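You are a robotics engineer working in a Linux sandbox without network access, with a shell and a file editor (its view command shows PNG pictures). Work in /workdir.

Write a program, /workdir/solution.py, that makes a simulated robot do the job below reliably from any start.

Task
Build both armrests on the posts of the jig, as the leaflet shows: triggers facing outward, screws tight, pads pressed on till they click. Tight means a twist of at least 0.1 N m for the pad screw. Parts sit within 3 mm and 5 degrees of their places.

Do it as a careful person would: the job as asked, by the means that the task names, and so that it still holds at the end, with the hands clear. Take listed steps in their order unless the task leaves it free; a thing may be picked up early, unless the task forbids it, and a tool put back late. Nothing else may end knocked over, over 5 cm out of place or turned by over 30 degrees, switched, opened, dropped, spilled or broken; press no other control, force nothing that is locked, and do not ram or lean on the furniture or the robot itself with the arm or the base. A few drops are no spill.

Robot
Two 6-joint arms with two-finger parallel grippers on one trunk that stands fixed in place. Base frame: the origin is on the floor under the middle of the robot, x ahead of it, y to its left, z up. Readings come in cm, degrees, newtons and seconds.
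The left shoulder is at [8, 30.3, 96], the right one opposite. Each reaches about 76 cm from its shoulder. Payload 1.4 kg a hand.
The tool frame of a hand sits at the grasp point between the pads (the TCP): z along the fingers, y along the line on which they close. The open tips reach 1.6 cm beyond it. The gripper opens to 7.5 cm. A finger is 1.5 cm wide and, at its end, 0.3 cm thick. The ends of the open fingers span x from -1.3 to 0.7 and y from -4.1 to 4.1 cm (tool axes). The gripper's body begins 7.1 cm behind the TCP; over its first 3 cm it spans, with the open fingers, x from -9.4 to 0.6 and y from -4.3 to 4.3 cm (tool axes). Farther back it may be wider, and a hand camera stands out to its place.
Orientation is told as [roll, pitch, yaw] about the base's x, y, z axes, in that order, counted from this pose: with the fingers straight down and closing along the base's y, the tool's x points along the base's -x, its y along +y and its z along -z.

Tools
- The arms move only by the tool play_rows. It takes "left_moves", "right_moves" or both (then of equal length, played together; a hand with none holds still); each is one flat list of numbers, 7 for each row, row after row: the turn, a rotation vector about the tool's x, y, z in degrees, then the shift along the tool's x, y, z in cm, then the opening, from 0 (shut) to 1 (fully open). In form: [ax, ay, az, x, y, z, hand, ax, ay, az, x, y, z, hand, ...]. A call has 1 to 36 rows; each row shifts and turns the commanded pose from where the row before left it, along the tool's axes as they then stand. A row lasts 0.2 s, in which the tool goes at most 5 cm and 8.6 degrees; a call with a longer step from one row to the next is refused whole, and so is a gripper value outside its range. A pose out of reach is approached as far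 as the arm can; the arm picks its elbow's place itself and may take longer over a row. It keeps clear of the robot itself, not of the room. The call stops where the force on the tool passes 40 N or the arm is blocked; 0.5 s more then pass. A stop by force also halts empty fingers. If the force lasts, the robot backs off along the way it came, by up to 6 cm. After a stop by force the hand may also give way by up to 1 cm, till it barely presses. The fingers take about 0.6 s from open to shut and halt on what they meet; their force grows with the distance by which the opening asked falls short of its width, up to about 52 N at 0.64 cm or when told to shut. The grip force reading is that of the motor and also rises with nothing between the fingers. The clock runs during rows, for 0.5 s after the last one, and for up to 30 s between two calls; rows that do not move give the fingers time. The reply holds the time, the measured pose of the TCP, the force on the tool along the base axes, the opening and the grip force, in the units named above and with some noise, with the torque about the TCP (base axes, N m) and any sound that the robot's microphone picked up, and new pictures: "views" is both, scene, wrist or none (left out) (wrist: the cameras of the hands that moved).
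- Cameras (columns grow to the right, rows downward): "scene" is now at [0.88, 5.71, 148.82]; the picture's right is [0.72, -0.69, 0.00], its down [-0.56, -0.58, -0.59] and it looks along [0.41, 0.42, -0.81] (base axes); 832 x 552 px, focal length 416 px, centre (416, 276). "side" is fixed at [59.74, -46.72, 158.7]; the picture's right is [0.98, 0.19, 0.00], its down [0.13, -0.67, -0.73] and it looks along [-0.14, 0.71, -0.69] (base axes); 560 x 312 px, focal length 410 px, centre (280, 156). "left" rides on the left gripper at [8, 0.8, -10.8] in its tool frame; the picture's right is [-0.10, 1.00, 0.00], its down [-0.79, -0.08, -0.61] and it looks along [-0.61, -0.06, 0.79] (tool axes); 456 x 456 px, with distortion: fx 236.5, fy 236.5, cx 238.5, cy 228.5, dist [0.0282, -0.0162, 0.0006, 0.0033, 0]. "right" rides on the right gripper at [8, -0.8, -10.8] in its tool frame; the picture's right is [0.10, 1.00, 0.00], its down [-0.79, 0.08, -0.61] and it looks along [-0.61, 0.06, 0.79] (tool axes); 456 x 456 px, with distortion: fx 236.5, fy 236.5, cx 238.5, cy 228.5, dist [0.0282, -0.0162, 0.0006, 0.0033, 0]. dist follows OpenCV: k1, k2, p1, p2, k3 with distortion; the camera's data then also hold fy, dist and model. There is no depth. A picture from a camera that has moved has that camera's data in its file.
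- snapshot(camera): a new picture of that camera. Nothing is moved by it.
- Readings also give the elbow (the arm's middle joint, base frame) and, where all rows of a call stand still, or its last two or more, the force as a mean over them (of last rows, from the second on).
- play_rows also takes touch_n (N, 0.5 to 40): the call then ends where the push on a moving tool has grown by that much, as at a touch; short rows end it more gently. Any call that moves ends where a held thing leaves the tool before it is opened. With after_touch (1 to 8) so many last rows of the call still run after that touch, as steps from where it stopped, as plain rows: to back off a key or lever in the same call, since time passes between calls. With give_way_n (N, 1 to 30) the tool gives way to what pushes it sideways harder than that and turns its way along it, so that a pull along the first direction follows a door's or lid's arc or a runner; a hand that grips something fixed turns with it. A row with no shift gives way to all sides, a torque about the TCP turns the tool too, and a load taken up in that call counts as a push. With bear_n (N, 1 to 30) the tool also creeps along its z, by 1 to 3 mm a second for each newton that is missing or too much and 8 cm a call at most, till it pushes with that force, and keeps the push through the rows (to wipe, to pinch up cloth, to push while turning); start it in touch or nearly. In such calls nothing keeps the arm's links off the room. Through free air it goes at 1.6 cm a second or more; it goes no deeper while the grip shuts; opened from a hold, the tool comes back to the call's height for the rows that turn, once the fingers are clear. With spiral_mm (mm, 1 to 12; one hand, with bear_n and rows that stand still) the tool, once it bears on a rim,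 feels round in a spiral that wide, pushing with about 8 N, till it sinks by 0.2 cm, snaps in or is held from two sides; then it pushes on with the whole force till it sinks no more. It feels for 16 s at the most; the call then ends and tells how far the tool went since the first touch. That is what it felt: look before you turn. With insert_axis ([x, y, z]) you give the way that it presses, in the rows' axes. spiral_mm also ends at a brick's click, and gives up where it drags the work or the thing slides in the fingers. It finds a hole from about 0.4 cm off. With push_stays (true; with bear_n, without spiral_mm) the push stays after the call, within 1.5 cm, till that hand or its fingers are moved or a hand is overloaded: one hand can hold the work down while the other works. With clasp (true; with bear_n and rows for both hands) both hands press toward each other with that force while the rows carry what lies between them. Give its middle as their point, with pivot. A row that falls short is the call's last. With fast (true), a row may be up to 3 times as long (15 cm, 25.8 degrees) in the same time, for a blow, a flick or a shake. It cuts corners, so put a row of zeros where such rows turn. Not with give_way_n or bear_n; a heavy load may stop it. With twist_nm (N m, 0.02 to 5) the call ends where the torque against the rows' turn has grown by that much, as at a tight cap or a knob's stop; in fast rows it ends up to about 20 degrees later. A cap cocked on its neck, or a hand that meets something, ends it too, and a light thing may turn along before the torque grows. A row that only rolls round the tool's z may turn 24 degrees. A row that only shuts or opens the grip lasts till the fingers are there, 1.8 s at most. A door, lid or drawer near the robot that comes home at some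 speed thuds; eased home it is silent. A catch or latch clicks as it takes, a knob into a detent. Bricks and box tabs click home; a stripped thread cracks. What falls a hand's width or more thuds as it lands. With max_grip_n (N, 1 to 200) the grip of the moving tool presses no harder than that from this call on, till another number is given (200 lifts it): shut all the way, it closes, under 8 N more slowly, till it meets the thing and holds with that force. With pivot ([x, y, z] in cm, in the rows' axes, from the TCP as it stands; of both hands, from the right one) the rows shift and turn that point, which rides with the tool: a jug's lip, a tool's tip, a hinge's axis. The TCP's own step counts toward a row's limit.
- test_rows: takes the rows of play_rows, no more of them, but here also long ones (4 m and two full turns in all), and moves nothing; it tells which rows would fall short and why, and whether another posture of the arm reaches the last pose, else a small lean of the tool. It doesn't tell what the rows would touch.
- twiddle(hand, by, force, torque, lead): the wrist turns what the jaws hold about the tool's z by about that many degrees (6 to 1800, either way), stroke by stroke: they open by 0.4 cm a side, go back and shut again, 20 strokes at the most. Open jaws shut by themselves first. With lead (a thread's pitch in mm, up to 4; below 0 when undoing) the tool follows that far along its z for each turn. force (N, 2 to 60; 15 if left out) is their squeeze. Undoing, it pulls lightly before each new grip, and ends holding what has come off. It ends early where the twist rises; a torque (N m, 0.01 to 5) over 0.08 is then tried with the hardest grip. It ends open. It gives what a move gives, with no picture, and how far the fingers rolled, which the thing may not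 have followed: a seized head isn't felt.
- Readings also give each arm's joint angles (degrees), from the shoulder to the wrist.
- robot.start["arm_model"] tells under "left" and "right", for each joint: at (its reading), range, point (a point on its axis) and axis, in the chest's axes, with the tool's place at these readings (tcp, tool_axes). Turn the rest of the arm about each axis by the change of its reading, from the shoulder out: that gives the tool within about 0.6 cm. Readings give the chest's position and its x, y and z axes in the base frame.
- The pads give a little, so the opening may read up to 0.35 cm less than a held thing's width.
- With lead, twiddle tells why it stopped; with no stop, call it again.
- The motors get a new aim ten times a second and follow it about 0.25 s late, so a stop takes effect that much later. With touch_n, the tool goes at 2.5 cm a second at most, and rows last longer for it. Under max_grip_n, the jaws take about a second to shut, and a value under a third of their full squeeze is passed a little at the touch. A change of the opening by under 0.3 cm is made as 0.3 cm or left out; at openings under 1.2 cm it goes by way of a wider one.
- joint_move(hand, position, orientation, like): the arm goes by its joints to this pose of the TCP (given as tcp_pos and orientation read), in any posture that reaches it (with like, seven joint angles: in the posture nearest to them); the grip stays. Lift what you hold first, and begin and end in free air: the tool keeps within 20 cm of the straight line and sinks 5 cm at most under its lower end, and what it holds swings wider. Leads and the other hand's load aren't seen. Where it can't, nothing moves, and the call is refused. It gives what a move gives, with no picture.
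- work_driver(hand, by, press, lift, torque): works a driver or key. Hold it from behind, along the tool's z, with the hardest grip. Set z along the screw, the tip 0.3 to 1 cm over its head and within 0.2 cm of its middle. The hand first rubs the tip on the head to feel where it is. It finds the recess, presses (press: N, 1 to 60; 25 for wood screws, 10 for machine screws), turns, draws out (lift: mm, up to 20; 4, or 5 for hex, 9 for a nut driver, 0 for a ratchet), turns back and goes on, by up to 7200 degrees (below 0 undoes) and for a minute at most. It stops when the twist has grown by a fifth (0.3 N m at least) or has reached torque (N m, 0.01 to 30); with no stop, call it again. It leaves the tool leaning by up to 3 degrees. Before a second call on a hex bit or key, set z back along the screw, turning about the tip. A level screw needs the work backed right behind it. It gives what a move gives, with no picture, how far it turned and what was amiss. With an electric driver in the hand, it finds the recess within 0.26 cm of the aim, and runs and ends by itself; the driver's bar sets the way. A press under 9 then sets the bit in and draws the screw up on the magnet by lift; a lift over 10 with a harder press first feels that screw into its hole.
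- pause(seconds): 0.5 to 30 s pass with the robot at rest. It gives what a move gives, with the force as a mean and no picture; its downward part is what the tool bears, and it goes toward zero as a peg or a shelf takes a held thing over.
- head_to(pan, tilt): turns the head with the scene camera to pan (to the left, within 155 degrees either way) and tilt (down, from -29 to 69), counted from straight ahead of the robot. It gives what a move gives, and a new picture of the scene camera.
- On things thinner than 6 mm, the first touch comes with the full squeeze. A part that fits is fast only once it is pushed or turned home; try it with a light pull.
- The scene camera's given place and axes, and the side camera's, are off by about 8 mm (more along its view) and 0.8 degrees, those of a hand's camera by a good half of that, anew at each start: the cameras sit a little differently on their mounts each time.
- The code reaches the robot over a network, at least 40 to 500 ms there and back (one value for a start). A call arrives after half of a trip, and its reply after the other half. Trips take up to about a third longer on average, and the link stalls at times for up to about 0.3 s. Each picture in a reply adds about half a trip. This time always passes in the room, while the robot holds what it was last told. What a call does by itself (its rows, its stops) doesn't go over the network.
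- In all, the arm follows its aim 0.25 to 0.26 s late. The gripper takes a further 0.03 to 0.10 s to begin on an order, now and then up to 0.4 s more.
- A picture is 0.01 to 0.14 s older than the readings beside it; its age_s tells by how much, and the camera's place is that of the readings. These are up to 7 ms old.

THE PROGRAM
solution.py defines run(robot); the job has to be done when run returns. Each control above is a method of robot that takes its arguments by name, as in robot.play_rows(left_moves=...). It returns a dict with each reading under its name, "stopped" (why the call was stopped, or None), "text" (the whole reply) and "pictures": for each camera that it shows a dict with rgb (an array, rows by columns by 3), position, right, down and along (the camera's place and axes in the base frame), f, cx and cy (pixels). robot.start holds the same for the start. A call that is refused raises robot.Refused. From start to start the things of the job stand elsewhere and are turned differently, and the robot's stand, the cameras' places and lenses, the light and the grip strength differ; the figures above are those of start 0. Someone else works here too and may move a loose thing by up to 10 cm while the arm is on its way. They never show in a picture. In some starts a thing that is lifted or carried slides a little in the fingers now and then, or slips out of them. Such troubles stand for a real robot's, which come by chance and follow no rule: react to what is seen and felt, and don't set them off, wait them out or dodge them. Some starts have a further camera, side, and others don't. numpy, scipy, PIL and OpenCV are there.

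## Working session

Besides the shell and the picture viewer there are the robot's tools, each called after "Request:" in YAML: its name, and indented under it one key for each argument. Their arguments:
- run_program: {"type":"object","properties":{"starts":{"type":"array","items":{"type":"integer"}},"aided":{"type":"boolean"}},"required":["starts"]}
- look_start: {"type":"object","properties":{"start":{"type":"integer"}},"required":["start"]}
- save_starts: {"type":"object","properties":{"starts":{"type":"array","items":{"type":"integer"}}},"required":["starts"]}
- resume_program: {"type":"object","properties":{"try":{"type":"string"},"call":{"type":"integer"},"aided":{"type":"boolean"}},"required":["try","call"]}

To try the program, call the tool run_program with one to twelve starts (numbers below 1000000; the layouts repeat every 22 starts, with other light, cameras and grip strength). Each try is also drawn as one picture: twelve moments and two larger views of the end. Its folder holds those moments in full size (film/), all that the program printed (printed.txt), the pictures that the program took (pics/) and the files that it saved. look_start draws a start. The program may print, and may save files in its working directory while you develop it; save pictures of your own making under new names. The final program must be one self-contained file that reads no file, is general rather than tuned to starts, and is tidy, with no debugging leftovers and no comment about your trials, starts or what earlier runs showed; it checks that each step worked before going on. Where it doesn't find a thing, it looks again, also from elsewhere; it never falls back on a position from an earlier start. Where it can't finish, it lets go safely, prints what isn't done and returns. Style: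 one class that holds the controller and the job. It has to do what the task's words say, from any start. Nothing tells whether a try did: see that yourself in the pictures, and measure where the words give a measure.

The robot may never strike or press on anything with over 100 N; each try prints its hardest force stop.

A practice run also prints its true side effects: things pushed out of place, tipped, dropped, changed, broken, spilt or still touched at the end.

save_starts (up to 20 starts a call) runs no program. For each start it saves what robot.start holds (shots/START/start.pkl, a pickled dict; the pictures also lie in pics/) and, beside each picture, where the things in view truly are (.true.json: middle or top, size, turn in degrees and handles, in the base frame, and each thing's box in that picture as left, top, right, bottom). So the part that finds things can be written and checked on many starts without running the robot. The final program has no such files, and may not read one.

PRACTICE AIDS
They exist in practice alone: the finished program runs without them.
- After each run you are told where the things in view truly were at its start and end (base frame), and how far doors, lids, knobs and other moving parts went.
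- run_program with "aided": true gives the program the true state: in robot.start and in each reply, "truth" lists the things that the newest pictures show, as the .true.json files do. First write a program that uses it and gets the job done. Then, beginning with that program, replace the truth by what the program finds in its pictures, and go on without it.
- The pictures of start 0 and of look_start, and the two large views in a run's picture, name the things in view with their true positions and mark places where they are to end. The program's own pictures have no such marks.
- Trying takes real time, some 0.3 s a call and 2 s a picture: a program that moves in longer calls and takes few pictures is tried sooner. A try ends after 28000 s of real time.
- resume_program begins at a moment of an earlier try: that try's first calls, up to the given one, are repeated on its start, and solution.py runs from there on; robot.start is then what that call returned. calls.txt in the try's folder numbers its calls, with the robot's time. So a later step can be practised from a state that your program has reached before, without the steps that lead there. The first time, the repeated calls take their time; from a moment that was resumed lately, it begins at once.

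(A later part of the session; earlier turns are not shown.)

```bash
cd /workdir && cat src/f_job.py | tail -n +291; cat src/g_main.py
```

```text
            self.measure(arm)
            self.note('pad', self.misfit(arm.held, seat))
            if (self.misfit(arm.held, seat) < [0.5, 0.55]).all():
                return
            self.line(arm, self.over(arm, seat, seat.part.entry + 0.8), learn=0)
            self.check_grip(arm)
            self.measure(arm)
        raise Trouble('the pad does not go onto its plate')

    def press_home(self, pad):
        """Press on the middle of a pad with shut fingers, harder each time, till it clicks."""
        top, options = apply(pad.pose, [0, 0, PAD_HEIGHT]), []
        tools = np.array([pinch(*top, heading, tilt) for heading in range(-80, 81, 10) for tilt in range(0, 61, 4)])
        for arm in self.arms.values():
            for tool, cost in zip(tools, self.grasp_costs(arm, pad, tools, 0, 2.5)):
                if np.isfinite(cost):
                    q = inverse(arm, tool)
                    way = apply(tool, FINGER_ENDS) - link_poses(arm, q)[2][:3, 3]
                    force = np.r_[way[:2] / max(-way[2], norm(way[:2]) / 0.4), -1]
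                    options.append((cost + 30 * abs(self.lead(arm, q, (FINGER_ENDS, force))).max(), arm, tool, force))
        if not options:
            raise Trouble('no hand reaches the top of the pad')
        cost, arm, tool, force = min(options, key=first)
        self.note('press', cost, arm.name, inverse(arm, tool), force)
        self.park(self.other(arm))
        self.travel(arm, shift(z=2.5) @ tool)
        self.jaws(arm, 0, 20)
        self.line(arm, shift(z=-0.2) @ tool, learn=0)
        for newtons in (18, 22, 26, 30, 34, 38):
            self.bear(arm, inverse(arm, tool), FINGER_ENDS, 5)
            self.lean(arm, tool, FINGER_ENDS, newtons * force, 4, 2)
            self.note('  pressed', newtons, apply(self.tool(arm), FINGER_ENDS) - apply(tool, FINGER_ENDS), self.reply[arm.name + '_wrist_force'])
            self.lean(arm, tool, FINGER_ENDS, [0, 0, -3], 3, 0)
            if self.heard('snap'):
                break
        self.line(arm, shift(z=2.5) @ tool, learn=0)
        if not self.heard('snap'):
            raise Trouble('the pad did not click')

    def heard(self, word):
        return any(word in sound for sound in self.sounds)

    def insert(self, arm, seat, grasp):
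        """Put the held part into its seat and let go of it; if it does not rest there as it should, take it again."""
        thing, self.sounds = arm.held, []
        for attempt in range(3):
            if attempt:
                thing.pose = flat(*thing.pose[:2, 3], yaw_of(thing.pose), max(thing.pose[2, 3], (seat.host.pose @ seat.offset)[2, 3] + grasp.release))
                self.pick(arm, thing, grasp)
            if thing.kind == 'pad':
                self.seat_pad(arm, seat)
            else:
                self.enter(arm, seat, grasp.release)
            if thing.kind == 'column':
                self.slide_down(arm, seat)
            elif thing.kind == 'plate':
                self.hover(arm, seat, 0.35, highest=0.13, lowest=-0.13, looks=6)
            self.note('down', self.miss(arm, seat))
            self.release(arm, [0, 0, 3.5])
            if self.seated(arm, thing, seat):
                found = to_step(inv(seat.host.pose @ seat.offset) @ thing.pose) * [1, 1, 0, 0, 0, 1] * (thing.kind in ('trigger', 'plate'))
                thing.pose = thing.usual = seat.host.pose @ seat.offset @ from_step(found) @ shift(z=seat.part.stand)
                thing.loose, seat.post.parts[seat.name] = False, thing
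                return
        self.forget(thing)
        raise Trouble('the %s does not stay in its seat' % thing.kind)

    def seated(self, arm, thing, seat):
        """Whether a part is seen to rest in its seat; in doubt, the hand's camera looks again from elsewhere."""
        part, let_go = seat.part, thing.pose
        for look in range(3):
            if look:
                options, rays = self.viewpoints(arm, top_of(thing), part.distance - 4, part.distance + 6)
                if len(options):
                    self.travel(arm, options[np.argmax(unit(rays)[:, 2] + self.random.uniform(0, 0.4, len(options)))], hold=3)
            views, results = self.views(arm, self.other(arm)), []
            for guess, roam in ((seat.host.pose @ shift(z=part.stand) @ seat.offset, 0), (let_go, 0), (let_go, 2)):
                results.append(self.inspect(thing, views, guess, roam))
                share, thing.pose = max(results, key=first)
                beside, over = self.misfit(thing, seat)
                self.note('INSERTED', thing.kind, share, self.misfit(thing, seat))
                if share > (0.45 if thing.kind in SHINY else 0.6) and beside < part.play and over < part.stand + 0.4:
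                    return True
        return False

    def misfit(self, thing, seat):
        """How far the marks of a part lie beside their places at the most, and how far over them."""
        marks = PARTS[thing.kind].marks
        misses = apply(inv(seat.host.pose) @ thing.pose, marks) - apply(seat.offset, marks)
        return np.array([norm(misses[:, :2]).max(), misses[:, 2].max()])

    def inspect(self, thing, views, guess, roam):
        """How much of a part's outline is seen where it has come to rest on the jig, and its pose. It is sought near a guess."""
        part = loosened(thing.kind, guess, [0.3, 0.3, 0.5, 4, 4, 4], guess @ shift(*PARTS[thing.kind].middle))
        fixed = [t for t in self.things if not t.loose and t.kind in ('jig', 'column', 'trigger', 'plate') and t is not thing]
        others = [part] + [t for t in self.things if t is not thing]
        if roam:
            search([(view, part) for view in views], others, [part.parent], roam, 24)
        results = fit([(view, item) for item in [part] + fixed for view in views], others, (5, 4, 3, 2, 2), 3)[:2]
        self.note('inspected', results, part.parent.step, pictures=[(view, [part]) for view in views])
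        return overall(results), world(part)

    def seats(self, kind, post, hole=0):
        """The poses in which a part may go onto a post; hole tells a screw's place along the column's top."""
        height, yaws = SEATS[kind]
        if kind == 'column':
            host, offsets = self.jig, [shift(0, 7 * post.side, height) @ rot(Z, 90 * post.side)]
        else:
            host = {**post.plan, **post.parts}['plate' if kind == 'pad' else 'column']
            height -= post.driven.get(hole, 0)
            offsets = [shift(1.35 * (kind == 'trigger'), hole, height) @ rot(Z, yaw) for yaw in yaws]
        return [Record(post=post, name=hole or kind, part=PARTS[kind], host=host, offset=offset) for offset in offsets]

    def open_seats(self, kind):
        """The seats that a part of this kind may take next. Of a post's screws the far one comes first, so no hand passes over one."""
        seats = []
        for post in self.posts:
            for name in [name for name in (holes(post) if kind == 'screw' else [kind]) if name not in post.parts][:1]:
                seats += self.seats(kind, post, name if kind == 'screw' else 0)
        return seats

    # ------------------------------------------------------------ the driver

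    def draw_driver(self, screws):
        """Take the driver from its holder, with the arm and the grasp that reach all screws; each is a list of seats."""
        grasps = GRASPS['driver']

        def costs(arm):
            return self.put_costs(arm, self.driver, [self.driver.pose], grasps, 7.5)[0] + sum(
                self.put_costs(arm, self.driver, [seat.host.pose @ seat.offset for seat in seats], grasps, 2.5).min(0) for seats in screws)

        cost, arm, grasp = min(((cost, arm, grasp.pose) for arm in self.arms.values() for cost, grasp in zip(costs(arm), grasps)), key=first)
        if not np.isfinite(cost):
            raise Trouble('no grasp of the driver reaches all screws')
        self.park(self.other(arm))
        arm.opening = FULL_OPENING
        view = self.go_and_look(arm, self.driver.pose @ grasp @ shift(z=-6))
        foot = body('block', self.holder.pose, sigma=[0.6, 0.6, 0.05, 0.1, 0.1, 2])
        pair = [body('driver', DRIVER_STOWED, foot), body('holder', np.eye(4), foot)]
        results = fit([(view, item) for item in pair], pair, (6, 4, 3, 2, 2), 10)
        self.note('driver', cost, results, foot.step, view.hand.step, pictures=[(view, pair[::-1])])
        if results[0, 1] < 0.5:
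            raise Trouble('the driver is not in its holder')
        self.driver.pose, self.holder.pose = map(world, pair)
        self.holder.usual = self.holder.pose
        self.trust(arm, view.hand)
        goal = self.driver.pose @ grasp
        self.line(arm, goal)
        self.settle(arm, goal, FINGERTIPS, -0.15, 0.15, 0.08)
        self.jaws(arm, 0)
        start, arm.aim = self.tool(arm), arm.read.copy()
        arm.held, arm.grip, arm.grip_width = self.driver, inv(start) @ self.driver.pose, grasps[0].width
        self.note('gripped', to_step(inv(goal) @ start), arm.width)
        self.check_grip(arm)
        for rise in range(1, 9):
            self.line(arm, shift(z=rise) @ start, learn=0)
            self.note('  drawn', rise, to_step(inv(self.holder.pose) @ self.driver.pose), self.reply[arm.name + '_wrist_force'])
            if self.tool(arm)[2, 3] < start[2, 3] + rise - 2.5:
                raise Trouble('the driver sticks in its holder')
        return arm

    def set_bit(self, arm, seat):
        """Put the bit into a screw's recess."""
        self.approach(arm, seat)
        for aside in self.feel_about(arm, seat):
            self.hover(arm, seat, seat.part.mouth, aside, lowest=0.2)
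            height = self.miss(arm, seat)[2]
            self.probe(arm, self.tip(arm), height - seat.part.stand + 0.15, height - seat.part.entry - 0.1)
            self.measure(arm)
            miss = self.miss(arm, seat)
            self.note('bit', miss)
            if norm(miss[:2] - aside) < 0.17 and miss[2] < seat.part.mouth - 0.16:
                return
            self.hoist(arm, self.tip(arm), seat.part.entry + 0.5 - miss[2])
        raise Trouble('the bit does not find the screw')

    def run_screw(self, arm, seat):
        """Press the driver on till its clutch clicks; returns whether the screw is tight."""
        start, height = self.tool(arm), self.miss(arm, seat)[2]
        force, most, heights, twists, self.sounds = 11.0, 15.0, [], [], []
        self.bear(arm, inverse(arm, start), self.tip(arm), 6)
        for _ in range(30):
            q = inverse(arm, shift(z=max(self.miss(arm, seat)[2] - height, -1.4)) @ start)
            while self.bear(arm, q, self.tip(arm), force)['stopped'] and force > 8:
                force = most = force - 0.75
            reply = self.call('pause', seconds=2)
            heights.append(self.miss(arm, seat)[2])
            twists.append(reply[arm.name + '_moment'][2])
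            self.note('  run', force, self.miss(arm, seat), twists[-1], reply[arm.name + '_wrist_force'])
            if self.heard('click') or norm(self.miss(arm, seat)[:2]) > 0.8 or len(heights) > 8 and heights[-9] - heights[-1] < 0.04:
                break
            if len(heights) > 1 and heights[-2] - heights[-1] < 0.08:
                force = min(force + 0.75, most)
        twisted = self.heard('click') or np.mean(twists[-3:]) - np.percentile(twists, 10) > 0.22
        self.bear(arm, q, self.tip(arm), 3)
        # The twist that is left in the bit wedges it in the recess.
        centre = apply(self.tool(arm), self.tip(arm))
        unwound = shift(*centre) @ rot(Z, 8) @ shift(*-centre) @ self.tool(arm)
        self.line(arm, unwound, learn=0, push=(self.tip(arm), [0, 0, -3]))
        self.measure(arm)
        miss = self.miss(arm, seat)
        self.note('run', twisted, miss, self.reply[arm.name + '_moment'])
        seated = norm(miss[:2]) < 0.45
        if seated:
            seat.post.driven[seat.name] = np.clip(seat.part.stand - miss[2] + seat.post.driven.get(seat.name, 0), 0, 0.75)
        for turn in (0, 5, -5, 10):
            self.line(arm, shift(z=2.5) @ shift(*centre) @ rot(Z, turn) @ shift(*-centre) @ unwound, learn=0)
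            self.note('  out', self.miss(arm, seat))
            if self.miss(arm, seat)[2] > miss[2] + 1.2:
                return twisted and seated and seat.post.driven[seat.name] > 0.42
        raise Trouble('the bit sticks in the screw')

    def slide_down(self, arm, seat):
        """Let the held part slide down its guide till it stops."""
        for _ in range(12):
            height = self.miss(arm, seat)[2]
            self.line(arm, self.over(arm, seat, max(height - 1, -0.2)), step=0.3, learn=0.3 * (height > 1), push=(self.tip(arm), [0, 0, -0.5]))
            self.note('  slid', self.miss(arm, seat), self.reply[arm.name + '_wrist_force'])
            if self.miss(arm, seat)[2] > height - 0.05:
                return

    def stow_driver(self, arm):
        seat = Record(part=PARTS['driver'], host=self.holder, offset=DRIVER_STOWED)
        self.enter(arm, seat)
        self.slide_down(arm, seat)
        self.note('stowed', self.miss(arm, seat))
        arm.held = None
        self.jaws(arm, FULL_OPENING)
        self.line(arm, self.tool(arm) @ shift(z=-6), learn=0)
        self.driver.pose = self.holder.pose @ DRIVER_STOWED

    # ------------------------------------------------------------ the job

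    def lacking(self, kind):
        """How many parts of a kind are still to be mounted."""
        return PARTS[kind].count - sum(part.kind == kind for post in self.posts for part in post.parts.values())

    def take_inventory(self):
        """Find all loose parts; a screw may also lie in a plate."""
        self.survey()
        for kind in ('column', 'pad', 'plate', 'trigger', 'spring'):
            self.locate(kind, self.lacking(kind))
        if not self.locate('screw', self.lacking('screw'), sweep=False):
            riders = 0
            for plate in self.loose('plate'):
                view, plate = self.look_at(plate)
                riders += bool(plate and self.rider(view, plate))
            if not self.locate('screw', self.lacking('screw') - riders):
                self.survey()
                if not self.locate('screw', self.lacking('screw') - riders, sweep=False):
                    self.doubtful = self.loose('plate')
        self.things = [thing for thing in self.things if thing.sure or not thing.loose]
        self.counted = True

    def rider(self, view, plate):
        """The end of a plate near which a screw lies in it, or 0."""
        short = sum(thing.sure for thing in self.loose('screw')) < self.lacking('screw')
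        strength, place = clutter(view, plate, [thing for thing in self.things if thing is not plate])
        self.note('clutter', strength, place, short, pictures=[(view, [plate])])
        likely = strength > 0.14 or plate in self.doubtful if short else strength > 0.22 and plate.tries < 3
        return np.copysign(1, place) if likely and plate.tries < 5 else 0

    def gather(self, step):
        """Bring one of those parts of later steps into the open that the growing armrests would put out of reach; returns whether there was one."""
        for thing in [thing for thing in self.things if thing.loose and thing.sure and thing.tries < 5]:
            before = STEPS[:STEPS.index(thing.kind)]
            if step in before and norm(thing.pose[:2, 3] - self.jig.pose[:2, 3]) < 28:
                present = self.things
                self.things = [other for other in present if not (other.loose and other.kind in before)] + [
                    part for post in self.posts for kind, part in post.plan.items() if kind in before]
                later = self.ease_of_pick(thing)
                self.things = present
                if later > 1.3 and later >= self.ease_of_pick(thing) + 0.3:
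                    self.note('GATHER', thing.kind, thing.pose[:2, 3], later)
                    self.carry(*self.look_at(thing), False)
                    return True
        return False

    def carry(self, view, thing, direct=True):
        """Take a part that a view has just shown one move nearer to its seat."""
        if thing is None:
            raise Trouble('a part is no longer where it was')
        thing.tries += 1
        end = self.rider(view, thing) if thing.kind == 'plate' and direct else 0
        move = self.choose_move(thing, self.open_seats(thing.kind), direct and not end)
        if move is None:
            self.rake(thing)
            return
        self.note('MOVE', thing.kind, thing.pose[:2, 3], move.arm.name, move.cost, move.seat and (move.seat.post.side, move.seat.name), bool(move.grasp.twists), inverse(move.arm, thing.pose @ move.grasp.approach), inverse(move.arm, move.target @ move.grasp.pose))
        self.pick(move.arm, thing, move.grasp)
        if move.seat:
            self.insert(move.arm, move.seat, move.grasp)
            return
        if end:
            self.doubtful = [plate for plate in self.doubtful if plate is not thing]
            self.tip_out(move.arm, end, move.target[:3, 3])
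        self.put_down(move.arm, move.target)
        if end:
            self.survey()
            self.locate('screw', self.lacking('screw'), sweep=False)

    def free_hands(self):
        """Draw the hands back from whatever they are near, and put away what they hold."""
        for arm in self.arms.values():
            for _ in range(5):
                if self.clearance(arm, self.joints(arm), partner=False) < 1:
                    higher = inverse(arm, shift(z=2) @ self.tool(arm))
                    self.drive(arm, [higher if joint_room(higher) > 0 else self.joints(arm) - [0, 2, 0, 0, 0, 0]], learn=0)
        for arm in self.arms.values():
            if arm.held and arm.width < 0.25:
                self.lose(arm)
            elif arm.held is self.driver is not None:
                self.stow_driver(arm)
            elif arm.held:
                self.park(self.other(arm))
                self.set_aside(arm)

    def mount(self, kind):
        for post in self.posts:
            for part in post.parts.values():
                part.pose = part.usual
        if not self.gather(kind):
            self.carry(*self.find(kind))

    def press_pad(self, post):
        self.press_home(post.parts['pad'])
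        post.tight.add('pad')

    def tighten(self):
        """Drive home all screws that are not yet tight."""
        screws = [(post, hole) for post in self.posts for hole in holes(post) if hole not in post.tight]
        arm = self.draw_driver([self.seats('bit', *screw) for screw in screws])
        for post, hole in screws:
            for _ in range(3):
                seats = self.seats('bit', post, hole)
                seat = seats[self.best_pose(arm, [seat.host.pose @ seat.offset for seat in seats], seats[0].part.entry + 1.5)]
                self.set_bit(arm, seat)
                if self.run_screw(arm, seat):
                    post.tight.add(hole)
                    self.note('TIGHT', post.side, hole)
                    break
            else:
                raise Trouble('a screw does not come tight')
        self.stow_driver(arm)

    def to_do(self):
        """What is left of the job, in the leaflet's order: for each step its name and the action that takes it further."""
        if not self.posts:
            return [('find the jig and build the armrests', self.set_up)]
        steps = [('find the parts', self.take_inventory)] * (not self.counted)
        for kind in STEPS:
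            if kind == 'pad':
                steps += [('tighten the screws', self.tighten)] * any(set(holes(post)) - post.tight for post in self.posts)
                steps += [('press a pad home', partial(self.press_pad, post)) for post in self.posts if 'pad' in set(post.parts) - post.tight]
            if self.open_seats(kind):
                steps.append(('mount a %s' % kind, partial(self.mount, kind)))
        return steps + [('take the hands clear', partial(self.park, *self.arms.values()))] * any(map(self.astir, self.arms.values()))

    def progress(self):
        return sum(len(post.parts) + len(post.tight) for post in self.posts)

    def build(self):
        """Work through the steps; after a setback, tidy up, look at the bench anew and go on."""
        best, idle, upset = 0, 0, False
        while self.to_do() and idle < 24 and self.setbacks < 9:
            name, action = self.to_do()[0]
            try:
                if upset and self.posts:
                    self.free_hands()
                upset = False
                action()
            except (Trouble, self.robot.Refused) as trouble:
                print('Setback while trying to %s: %s' % (name, trouble))
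                self.note('TROUBLE', trouble)
                self.setbacks, self.counted, upset = self.setbacks + 1, False, True
            self.checkpoint('%04d' % self.n)
            idle += 1
            if self.progress() > best:
                best, idle, self.setbacks = self.progress(), 0, 0

    def run(self):
        try:
            self.build()
        finally:
            left = [name for name, _ in self.to_do()]
            if left:
                self.let_go()
            print('Not done: %s.' % '; '.join(left) if left else 'Both armrests are built.')

    def let_go(self):
        """Put away what the hands hold and take them clear; failing that, open them where they are."""
        for _ in range(2):
            try:
                self.free_hands()
                self.park(*self.arms.values())
                return
            except (Trouble, self.robot.Refused) as trouble:
                print('Setback while letting go: %s' % trouble)
```

```bash
cd /workdir && cat src/c_motion.py
```

```text
class ArmrestBuilder:
    def __init__(self, robot):
        self.robot = robot
        self.random = np.random.default_rng(0)
        self.reply = robot.start
        self.things, self.sounds, self.posts, self.doubtful, self.vain_looks = [], [], [], [], []
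        self.driver, self.counted, self.setbacks, self.last_seen, self.mislaid = None, False, 0, np.zeros(3), set()
        self.arms = {name: Record(name=name, side=side, nominal=Record(side=side, base=shift(6, 30 * side, 96)),
                                  base=shift(6, 30 * side, 96), offset=np.zeros(6), backlash=BACKLASH,
                                  slack=np.zeros(6), load=np.zeros(6), friction=np.ones(6), read=None, held=None, grip=None,
                                  opening=min(robot.start[name + '_opening'], FULL_OPENING))
                     for name, side in SIDES.items()}
        self.take_readings(robot.start)
        for arm in self.arms.values():
            arm.aim, arm.usual_base = arm.read.copy(), arm.base
            arm.lens = make_view(robot.start['pictures'][arm.name], None, [])
            arm.mount = arm.given_mount = inv(arm.read_pose) @ picture_pose(robot.start['pictures'][arm.name])

    # ------------------------------------------------------------ readings

    def call(self, control, **arguments):
        reply = getattr(self.robot, control)(**arguments)
        if 'left_tcp_pos' in reply:
            self.take_readings(reply)
        self.sounds += [line for line in reply['text'].split('\n') if line.startswith('heard')]
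        return reply

    def take_readings(self, reply):
        self.reply = reply
        for arm in self.arms.values():
            roll, pitch, yaw = reply[arm.name + '_orientation']
            arm.read_pose = shift(*reply[arm.name + '_tcp_pos']) @ rot(Z, yaw) @ rot(Y, pitch) @ rot(X, roll) @ FINGERS_DOWN
            coarse = np.delete(reply[arm.name + '_joint angles'], 2)
            weights = np.array([6, 6, 6, 1, 1, 1])
            misses = to_step(inv(forward(arm.nominal, coarse + NUDGES)) @ arm.read_pose) * weights
            slope = (misses[0] - misses[1:]).T / NUDGES.max()
            read = coarse + np.linalg.solve(slope.T @ slope + np.eye(6), slope.T @ misses[0])
            if arm.read is not None:
                arm.slack = np.clip(arm.slack - (read - arm.read), -arm.backlash, arm.backlash)
            arm.read = read
            arm.width = reply[arm.name + '_opening']
            if arm.held:
                arm.held.pose = self.tool(arm) @ arm.grip

    def joints(self, arm):
        return arm.read + arm.offset + arm.slack

    def tool(self, arm):
        return forward(arm, self.joints(arm))

    def other(self, arm):
        return self.arms['right' if arm.name == 'left' else 'left']

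    # ------------------------------------------------------------ collisions

    def obstacles(self, ignore=(), sweep=0):
        """The boxes round all things. Drawn out downward by sweep, they also bar a way from so far above."""
        frames, halves = [], []
        for thing in self.things:
            if not any(thing is t for t in ignore):
                for box in np.reshape(getattr(thing, 'boxes', None) or BOXES[thing.kind], (-1, 3, 2)):
                    frames.append(inv(shift(z=-sweep / 2) @ thing.pose @ shift(*box.mean(1))))
                    halves.append((box[:, 1] - box[:, 0] + sweep * abs(thing.pose[2, :3])) / 2)
        return frames, halves

    def body(self, arm, q, opening):
        """Spheres on the hand, and spheres on the links of the arm."""
        poses = link_poses(arm, q)
        links = np.concatenate([place_beads(pose, spheres) for pose, spheres in zip(poses, ARM)], -2)
        return place_beads(poses[3], hand_beads(opening)), links

    def clearance(self, arm, q, opening=None, ignore=(), table=True, load=True, partner=True, spare=0, sweep=0):
        """Gap between the arm at joint angles q (..., 6) and everything else; spare is given up of the allowance round its bulky parts."""
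        opening = arm.width if opening is None else opening
        hand, links = self.body(arm, q, opening)
        if arm.held and load:
            hand = np.concatenate([hand, place_beads(forward(arm, q) @ arm.grip, box_beads(BOXES[arm.held.kind]))], -2)
        spheres = np.concatenate([hand, links], -2)
        spheres[..., 3] = np.maximum(spheres[..., 3] - spare, 0)
        gap = box_gap(spheres, *self.obstacles([arm.held, *ignore], sweep))
        bulky = spheres if table else spheres[..., 2 * len(FINGER):2 * len(FINGER) + len(PALM), :]
        gap = np.minimum(gap, (bulky[..., 2] - bulky[..., 3]).min(-1) - TABLE)
        commanded = place_beads(forward(arm.nominal, q - arm.offset), bulk(opening))
        gap = np.minimum(gap, box_gap(commanded, *TRUNK))
        if partner:
            gap = np.minimum(gap, self.apart(arm, q, self.joints(self.other(arm))))
        return gap

    def apart(self, arm, q, other_q):
        """Gap between the arm at joint angles q (..., 6) and the other arm at other_q."""
        ours, theirs = self.outline(arm, q)[..., None, :], self.outline(self.other(arm), other_q)
        return (norm(ours[..., :3] - theirs[:, :3]) - ours[..., 3] - theirs[:, 3]).min((-1, -2))

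    def outline(self, arm, q):
        """A few large spheres round a whole arm, to keep the two arms apart."""
        poses = link_poses(arm, q)
        hand = np.array([[0, 0, 0, 3], [-1.5, 0, -3.5, 4.5], [-2, 0, -7, 6], [-7, 0, -7, 6], [-4.4, 0, -13, 4.5],
                         [3, 0, -12, 2.5], [8.7, 0, -12, 3]])
        return np.concatenate([place_beads(pose, spheres) for pose, spheres in zip(poses, ARM + [hand])], -2)

    def headroom(self):
        """How high over the table the hands travel: above any loose part, wherever it may have been put."""
        return 4.0 if self.posts and not self.open_seats('column') else 9.7

    # ------------------------------------------------------------ moving

    def play(self, arm, aims, hold=0, **options):
        """Send commanded joint angles to the arm as rows; returns the last reply."""
        rows, last = [], arm.aim
        for aim in np.clip(aims, *(LIMITS + [-2.6, 2.6]).T):
            for count in itertools.count(1):
                poses = forward(arm.nominal, np.linspace(last, aim, count + 1))
                steps = to_step(inv(poses[:-1]) @ poses[1:])
                if norm(steps[:, :3]).max() < 4.8 and norm(steps[:, 3:]).max() < 8.4:
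                    break
            rows += [[*step[3:], *step[:3]] for step in steps]
            last = aim
        rows += [[0] * 6] * hold
        for first in range(0, len(rows), 36):
            moves = [float(v) for row in rows[first:first + 36] for v in (*row, arm.opening / FULL_OPENING)]
            extra = {k: v for k, v in options.items() if k != 'views' or first + 36 >= len(rows)}
            reply = self.call('play_rows', **{arm.name + '_moves': moves}, **extra)
            if reply['stopped'] or 'out of reach' in reply['text']:
                arm.aim, arm.load = arm.read.copy(), np.zeros(6)
                reply['stopped'] = reply['stopped'] or 'out of reach'
                if 'left the tool' in reply['stopped'] and arm.held:
                    self.lose(arm)
                return reply
        arm.aim = np.array(last)
        return reply

    def lose(self, arm):
        thing, arm.held = arm.held, None
        if thing is self.driver:
            thing.pose = self.holder.pose @ DRIVER_STOWED
        else:
            self.forget(thing)
        raise Trouble('the %s is not in the fingers' % thing.kind)

    def lead(self, arm, q, push=None):
        """How far the command has to lie beyond the joints to bear what is held, and for a push: a point of the tool and its force."""
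        torques = joint_torques(arm, q, *push) if push else np.zeros(6)
        if arm.held:
            part = PARTS[arm.held.kind]
            torques += joint_torques(arm, q, apply(arm.grip, part.middle), [0, 0, part.weight])
        return torques / STIFFNESS

    def bear(self, arm, q, point, force):
        """With the joints at q, push down at a point of the tool. The push lasts till the next move."""
        arm.load = self.lead(arm, q, (point, [0, 0, -force]))
        return self.play(arm, [q - arm.offset + arm.load])

    def lean(self, arm, goal, point, force, rows=5, stay=5):
        """Ease toward a tool pose against whatever is touched, with a force at a point of the tool and a slight tremor."""
        q = inverse(arm, goal)
        if joint_room(q) < -3:
            raise Trouble('a pose is out of reach')
        arm.load = self.lead(arm, q, (point, force))
        aims = np.linspace(arm.aim, q - arm.offset + arm.load, rows + 1)
        aims = [*aims[1:], *[aims[-1]] * stay]
        sizes = ([0.75] * len(aims) + TREMOR)[-len(aims):]
        return self.play(arm, [aim + (-1) ** k * sizes[k] * WRIST for k, aim in enumerate(aims)])

    def drive(self, arm, path, learn=0.8, shake=True, push=None, widen=0.5, **options):
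        """Move through true joint angles. The large joints are led by their friction; a slight tremor frees the wrist of its own."""
        aims, last, way, shaken = [], self.joints(arm), np.zeros(6), WRIST & shake
        rest = arm.read + np.clip(arm.aim - arm.load - arm.read, -0.5, 0.5)
        for q in path:
            moving = (abs(q - last) > 0.03) | shaken
            way, last = np.where(moving, np.copysign(1, q - last), way), np.where(moving, q, last)
            arm.load = self.lead(arm, last, push)
            friction = arm.friction * (FRICTION_PLAY + FRICTION_BY_REACH * norm((forward(arm, last) - arm.base)[:2, 3]))
            slack_aim = np.where(way == 0, rest, last - arm.offset + way * arm.backlash) + arm.load
            aims.append(slack_aim + way * friction * ~shaken)
        aims += [aims[-1]] * 2 + [slack_aim] * (len(TREMOR) - 3 if shake else 1)
        sizes = [0.75] * (len(aims) - len(TREMOR)) + TREMOR
        reply = self.play(arm, [aim + (-1) ** k * sizes[k] * shaken for k, aim in enumerate(aims)], **options)
        if reply['stopped']:
            # The sag under the driver's weight can pass for a blocked arm.
            if not (arm.held is self.driver is not None and 'blocked;' in reply['stopped'] and abs(last - self.joints(arm)).max() < 8):
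                raise Trouble('the %s arm was stopped: %s' % (arm.name, reply['stopped']))
            if self.play(arm, [slack_aim])['stopped']:
                learn = 0
        arm.last_move = Record(way=way, goal=last, friction=friction)
        self.learn(arm, learn, widen)

    def learn(self, arm, share=0.8, widen=0.5):
        """Make up for a share of the last move's miss from now on; widen is the part of it that is put down to friction."""
        move = arm.last_move
        short = share * move.way * (move.goal - self.joints(arm))
        wider = np.clip(arm.friction * (1 + widen * ~WRIST * short / move.friction), 0.7, 1.4) / arm.friction
        arm.friction = arm.friction * wider
        arm.aim = arm.aim - move.way * (short - (wider - 1) * move.friction)

    def line_joints(self, arm, goal, start=None, step=1.0):
        start = self.tool(arm) if start is None else start
        turn = to_step(inv(start) @ goal)
        count = int(1 + max(norm(turn[:3]) / step, norm(turn[3:]) / (3 * step)))
        return inverse(arm, np.array([start @ from_step(turn * k / count) for k in range(1, count + 1)]))

    def line(self, arm, goal, step=1.0, **options):
        path = self.line_joints(arm, goal, step=step)
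        if joint_room(path).min() < -3:
            raise Trouble('a straight move is out of reach')
        self.drive(arm, path, **options)

    def passage(self, arm, goal, margin):
        """A test of whether a straight move of the joints is free on a way to goal; near the way's ends it asks for less room."""
        start, opening, headroom = self.joints(arm), max(arm.opening, arm.width), self.headroom()
        ends = self.clearance(arm, np.array([start, goal]), opening)

        def free(a, b):
            q = np.linspace(a, b, int(2 + abs(b - a) @ SWEEP / 1.5))
            tools = forward(arm, np.vstack([q, start, goal]))
            heights, ways = altitude(tools), tools[:-2, None, :3, 3] - tools[-2:, :3, 3]
            floor = (heights[-2:] - 2.5 / margin + 0.3 * margin * norm(ways[..., :2])).min(1)
            need = (ends - 0.25 / margin + 0.1 * margin * norm(ways)).min(1)
            return (heights[:-2] >= np.minimum(floor, headroom)).all() and (self.clearance(arm, q, opening) >= np.minimum(need, margin)).all()

        return free

    def route(self, arm, goal, attempts=150, margin=2.5):
        """Joint angles of a free way to goal, if need be from two trees that grow toward each other; None if none is found."""
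        start, headroom, free = self.joints(arm), self.headroom(), self.passage(arm, goal, margin)

        def ladder(q):
            ways, tool = [[q]], forward(arm, q)
            rungs = [inverse(arm, shift(z=headroom + 1 - altitude(tool)) @ tool)] * int(altitude(tool) < headroom)
            for shoulder, elbow in ((q[1] - 6, q[2] - 2), (q[1] - 12, q[2] + 2), (q[1] - 22, q[2] + 10), PARKED[1:3]):
                rungs.append(np.clip([q[0], shoulder, elbow, q[1:4].sum() - shoulder - elbow - 3, *q[4:]], *LIMITS.T))
            for rung in rungs:
                if joint_room(rung) >= 0 and free(ways[-1][-1], rung):
                    ways.append(ways[-1] + [rung])
            return ways

        def shortened(way):
            k = 0
            while k < len(way) - 2:
                if free(way[k], way[k + 2]):
                    del way[k + 1]
                else:
                    k += 1
            return way[1:]

        if free(start, goal):
            return [goal]
        trees = [ladder(start), ladder(goal)]
        for k in range(max(map(len, trees))):
            near, far = (tree[min(k, len(tree) - 1)] for tree in trees)
            if k and free(near[-1], far[-1]):
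                return shortened(near + far[::-1])
        for attempt in range(attempts):
            near, far = trees[attempt % 2], trees[1 - attempt % 2]
            wish = start + (goal - start) * self.random.random() + self.random.normal([0, -10, 0, 0, 0, 0], [15, 20, 20, 25, 20, 30])
            branch = min(near, key=lambda way: norm(way[-1] - wish))
            node = branch[-1] + (wish - branch[-1]) * min(1, self.random.uniform(8, 45) / norm(wish - branch[-1]))
            if joint_room(node) > 0 and free(branch[-1], node):
                near.append(branch + [node])
                facing = min(far, key=lambda way: norm(way[-1] - node))
                if free(node, facing[-1]):
                    return shortened((near[-1] + facing[::-1])[::-1 if attempt % 2 else 1])
        return None

    def lowered(self, arm, way):
        """Bend a way so that it keeps the held part low over the middle of the table, where a slip does little harm."""
        def hazard(*corners):
            q = np.concatenate([np.linspace(a, b, 8) for a, b in zip(corners, corners[1:])])
            x, _, z = np.moveaxis(apply(inv(self.jig.pose) @ forward(arm, q), FINGERTIPS), -1, 0)
            return ((z + 3 * np.maximum(abs(x + 12) - 18, 0))[1:] * (abs(np.diff(q, axis=0)) @ SWEEP)).sum(0)

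        free, way = self.passage(arm, way[-1], 2.5), [self.joints(arm)] + way
        for _ in range(40):
            k = self.random.integers(len(way) - 1)
            part = way[k:k + self.random.integers(2, 4)]
            tools = forward(arm, part[0] + (part[-1] - part[0]) * self.random.uniform(0.1, 1, (60, 1)))
            moves = self.random.normal([0, 0, -2], [6, 6, 4], (60, 3))
            moves[:, 2] = np.maximum(moves[:, 2], self.headroom() + 0.7 - altitude(tools))
            corners = inverse(arm, shift(*moves.T) @ tools)
            corners = corners[joint_room(corners) > 2]
            gains = hazard(*part) - hazard(*np.broadcast_arrays(part[0], corners, part[-1])) - 10 * (4 - len(part))
            if (gains > 0).any():
                corner = corners[np.argmax(gains * self.random.random(len(gains)))]
                if free(part[0], corner) and free(corner, part[-1]):
                    way[k + 1:k + len(part) - 1] = [corner]
        return way[1:]

    def travel(self, arm, goal, **options):
        """Go through free air to joint angles or to a tool pose; slowly where the way is narrow or a part is carried."""
        arm.base = arm.usual_base
        goal = inverse(arm, goal) if goal.ndim == 2 else goal
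        if joint_room(goal) < -3:
            raise Trouble('a pose is out of reach')
        if not self.other(arm).held and self.apart(arm, goal, self.joints(self.other(arm))) < 3.5 - 2 * (not arm.held):
            self.park(self.other(arm))
        wide = self.route(arm, goal)
        way = wide or self.route(arm, goal, 150, 1.5) or self.route(arm, goal, 300, 0.6)
        if way is None:
            raise Trouble('no free way for the %s arm' % arm.name)
        if arm.held:
            way = self.lowered(arm, way)
        if arm.held or not wide:
            self.note('SLOW' if wide else 'NARROW', arm.name, *[apply(forward(arm, q), FINGERTIPS) for q in way])
            corners = [self.joints(arm)] + way
            way = [q for a, b in zip(corners, way) for q in np.linspace(a, b, int(2 + norm(b - a) / (5 if wide else 3)))[1:]]
        before = way[-2] if len(way) > 1 else self.joints(arm)
        ease = goal + (before - goal) * min(1, 2 / (norm(before - goal) + 1e-6))
        self.drive(arm, way[:-1] + [ease, goal], learn=1, shake=False, widen=0, **options)

    def shoulder_arc(self, arm, point):
        """The way that a point of the tool goes for each degree of the shoulder joint."""
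        spots = apply(forward(arm, self.joints(arm) + NUDGES[[0, 2]]), point)
        return (spots[1] - spots[0]) / NUDGES.max()

    def settle(self, arm, goal, point, low, high, tolerance=0.05, tries=10, turn=1.2):
        """Hold a point of the tool between two heights over its place at the goal pose, so that the shoulder joint alone lowers it there."""
        arc = self.shoulder_arc(arm, point)
        wanted = apply(goal, point) + (low + high) / 2 * arc / arc[2]
        tolerances = np.array([tolerance, tolerance, (high - low) / 2, 1.2, 1.2, turn])

        def error(q):
            pose = forward(arm, q)
            miss = wanted - apply(pose, point)
            lean = Rotation.from_matrix(goal[:3, :3] @ pose[:3, :3].T).as_rotvec(degrees=True)
            return np.r_[miss[:2] - miss[2] * arc[:2] / arc[2], miss[2], lean] / tolerances

        distances = [np.inf, np.inf]
        for _ in range(tries):
            q = self.joints(arm)
            miss = error(q)
            self.note('  settle', miss * tolerances, q)
            if abs(miss).max() < 1:
                return True
            distances.append(norm((miss * tolerances)[:3]))
            if min(distances[-3:]) > 1.1 and distances[-1] > 0.75 * distances[-3]:
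                raise Trouble('the %s hand is held up' % arm.name)
            slope = np.array([miss - error(q + nudge) for nudge in NUDGES[1:]]).T / NUDGES.max()
            for large in ([], [0], [2], [0, 2], [1], [0, 1], [1, 2], [0, 1, 2]):
                used, change = large + [3, 4, 5], np.zeros(6)
                change[used] = np.linalg.solve(slope[:, used].T @ slope[:, used] + 0.05 * np.eye(len(used)), slope[:, used].T @ miss)
                if abs(miss - slope @ change).max() < (0.5 if large else 0.9):
                    break
            self.drive(arm, [q + change])
        return abs(error(self.joints(arm))).max() < 1

    def dip(self, arm, point, depth):
        """Lower a point of the tool with the shoulder joint alone; returns how far it went."""
        before, turn = apply(self.tool(arm), point)[2], -depth / self.shoulder_arc(arm, point)[2]
        self.drive(arm, self.joints(arm) + np.outer([0.33, 0.67, 1], [0, turn, 0, 0, 0, 0]), learn=0, shake=False)
        return before - apply(self.tool(arm), point)[2]

    def probe(self, arm, point, depth, clear):
        """Lower a point of the tool by depth, or till it rests on something and the wrist yields. The first part of the way is clear."""
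        sunk, extra, wrist = 0, 0, arm.read[3:5]
        for _ in range(7):
            sunk += self.dip(arm, point, depth - sunk + extra)
            yielded = abs(arm.read[3:5] - wrist).max()
            self.note('  probe', depth, sunk, extra, arm.read[3:5] - wrist, arm.friction[1])
            if yielded > (0.22 if sunk > clear else 0.5):
                return
            if extra == 0 and not clear < sunk < depth:
                self.learn(arm)
            else:
                extra += 0.2
            if sunk > depth - 0.1 or extra > 0.9:
                return

    def scrub(self, arm, point, centre, radius):
        """Rub a point of the tool lightly round a place, with the shoulder and the wrist alone, so that it drops into any hole there."""
        q, used, count = self.joints(arm), [1, 3, 4], np.arange(25)
        places = apply(forward(arm, q + NUDGES), point)
        spiral = radius * np.minimum(count / 16, 6 - count / 4) * np.exp(0.25j * np.pi * count)
        spots = np.c_[centre[0] + spiral.real, centre[1] + spiral.imag, np.full(len(count), places[0, 2] - 0.1)]
        path = np.tile(q, (len(count), 1))
        path[:, used] += np.linalg.solve((places[1:] - places[0])[used].T / NUDGES.max(), (spots - places[0]).T).T
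        self.drive(arm, path, learn=0, shake=False, push=(point, [0, 0, -1.2]))

    def hoist(self, arm, point, height):
        for _ in range(5):
            if height > 0.12:
                height += self.dip(arm, point, -height)
                self.learn(arm)

    def jaws(self, arm, opening, force=200, **options):
        """Open or shut the fingers with the joints at rest."""
        arm.opening = float(np.clip(opening, 0, FULL_OPENING))
        return self.play(arm, [arm.aim], hold=2, max_grip_n=force, **options)
```

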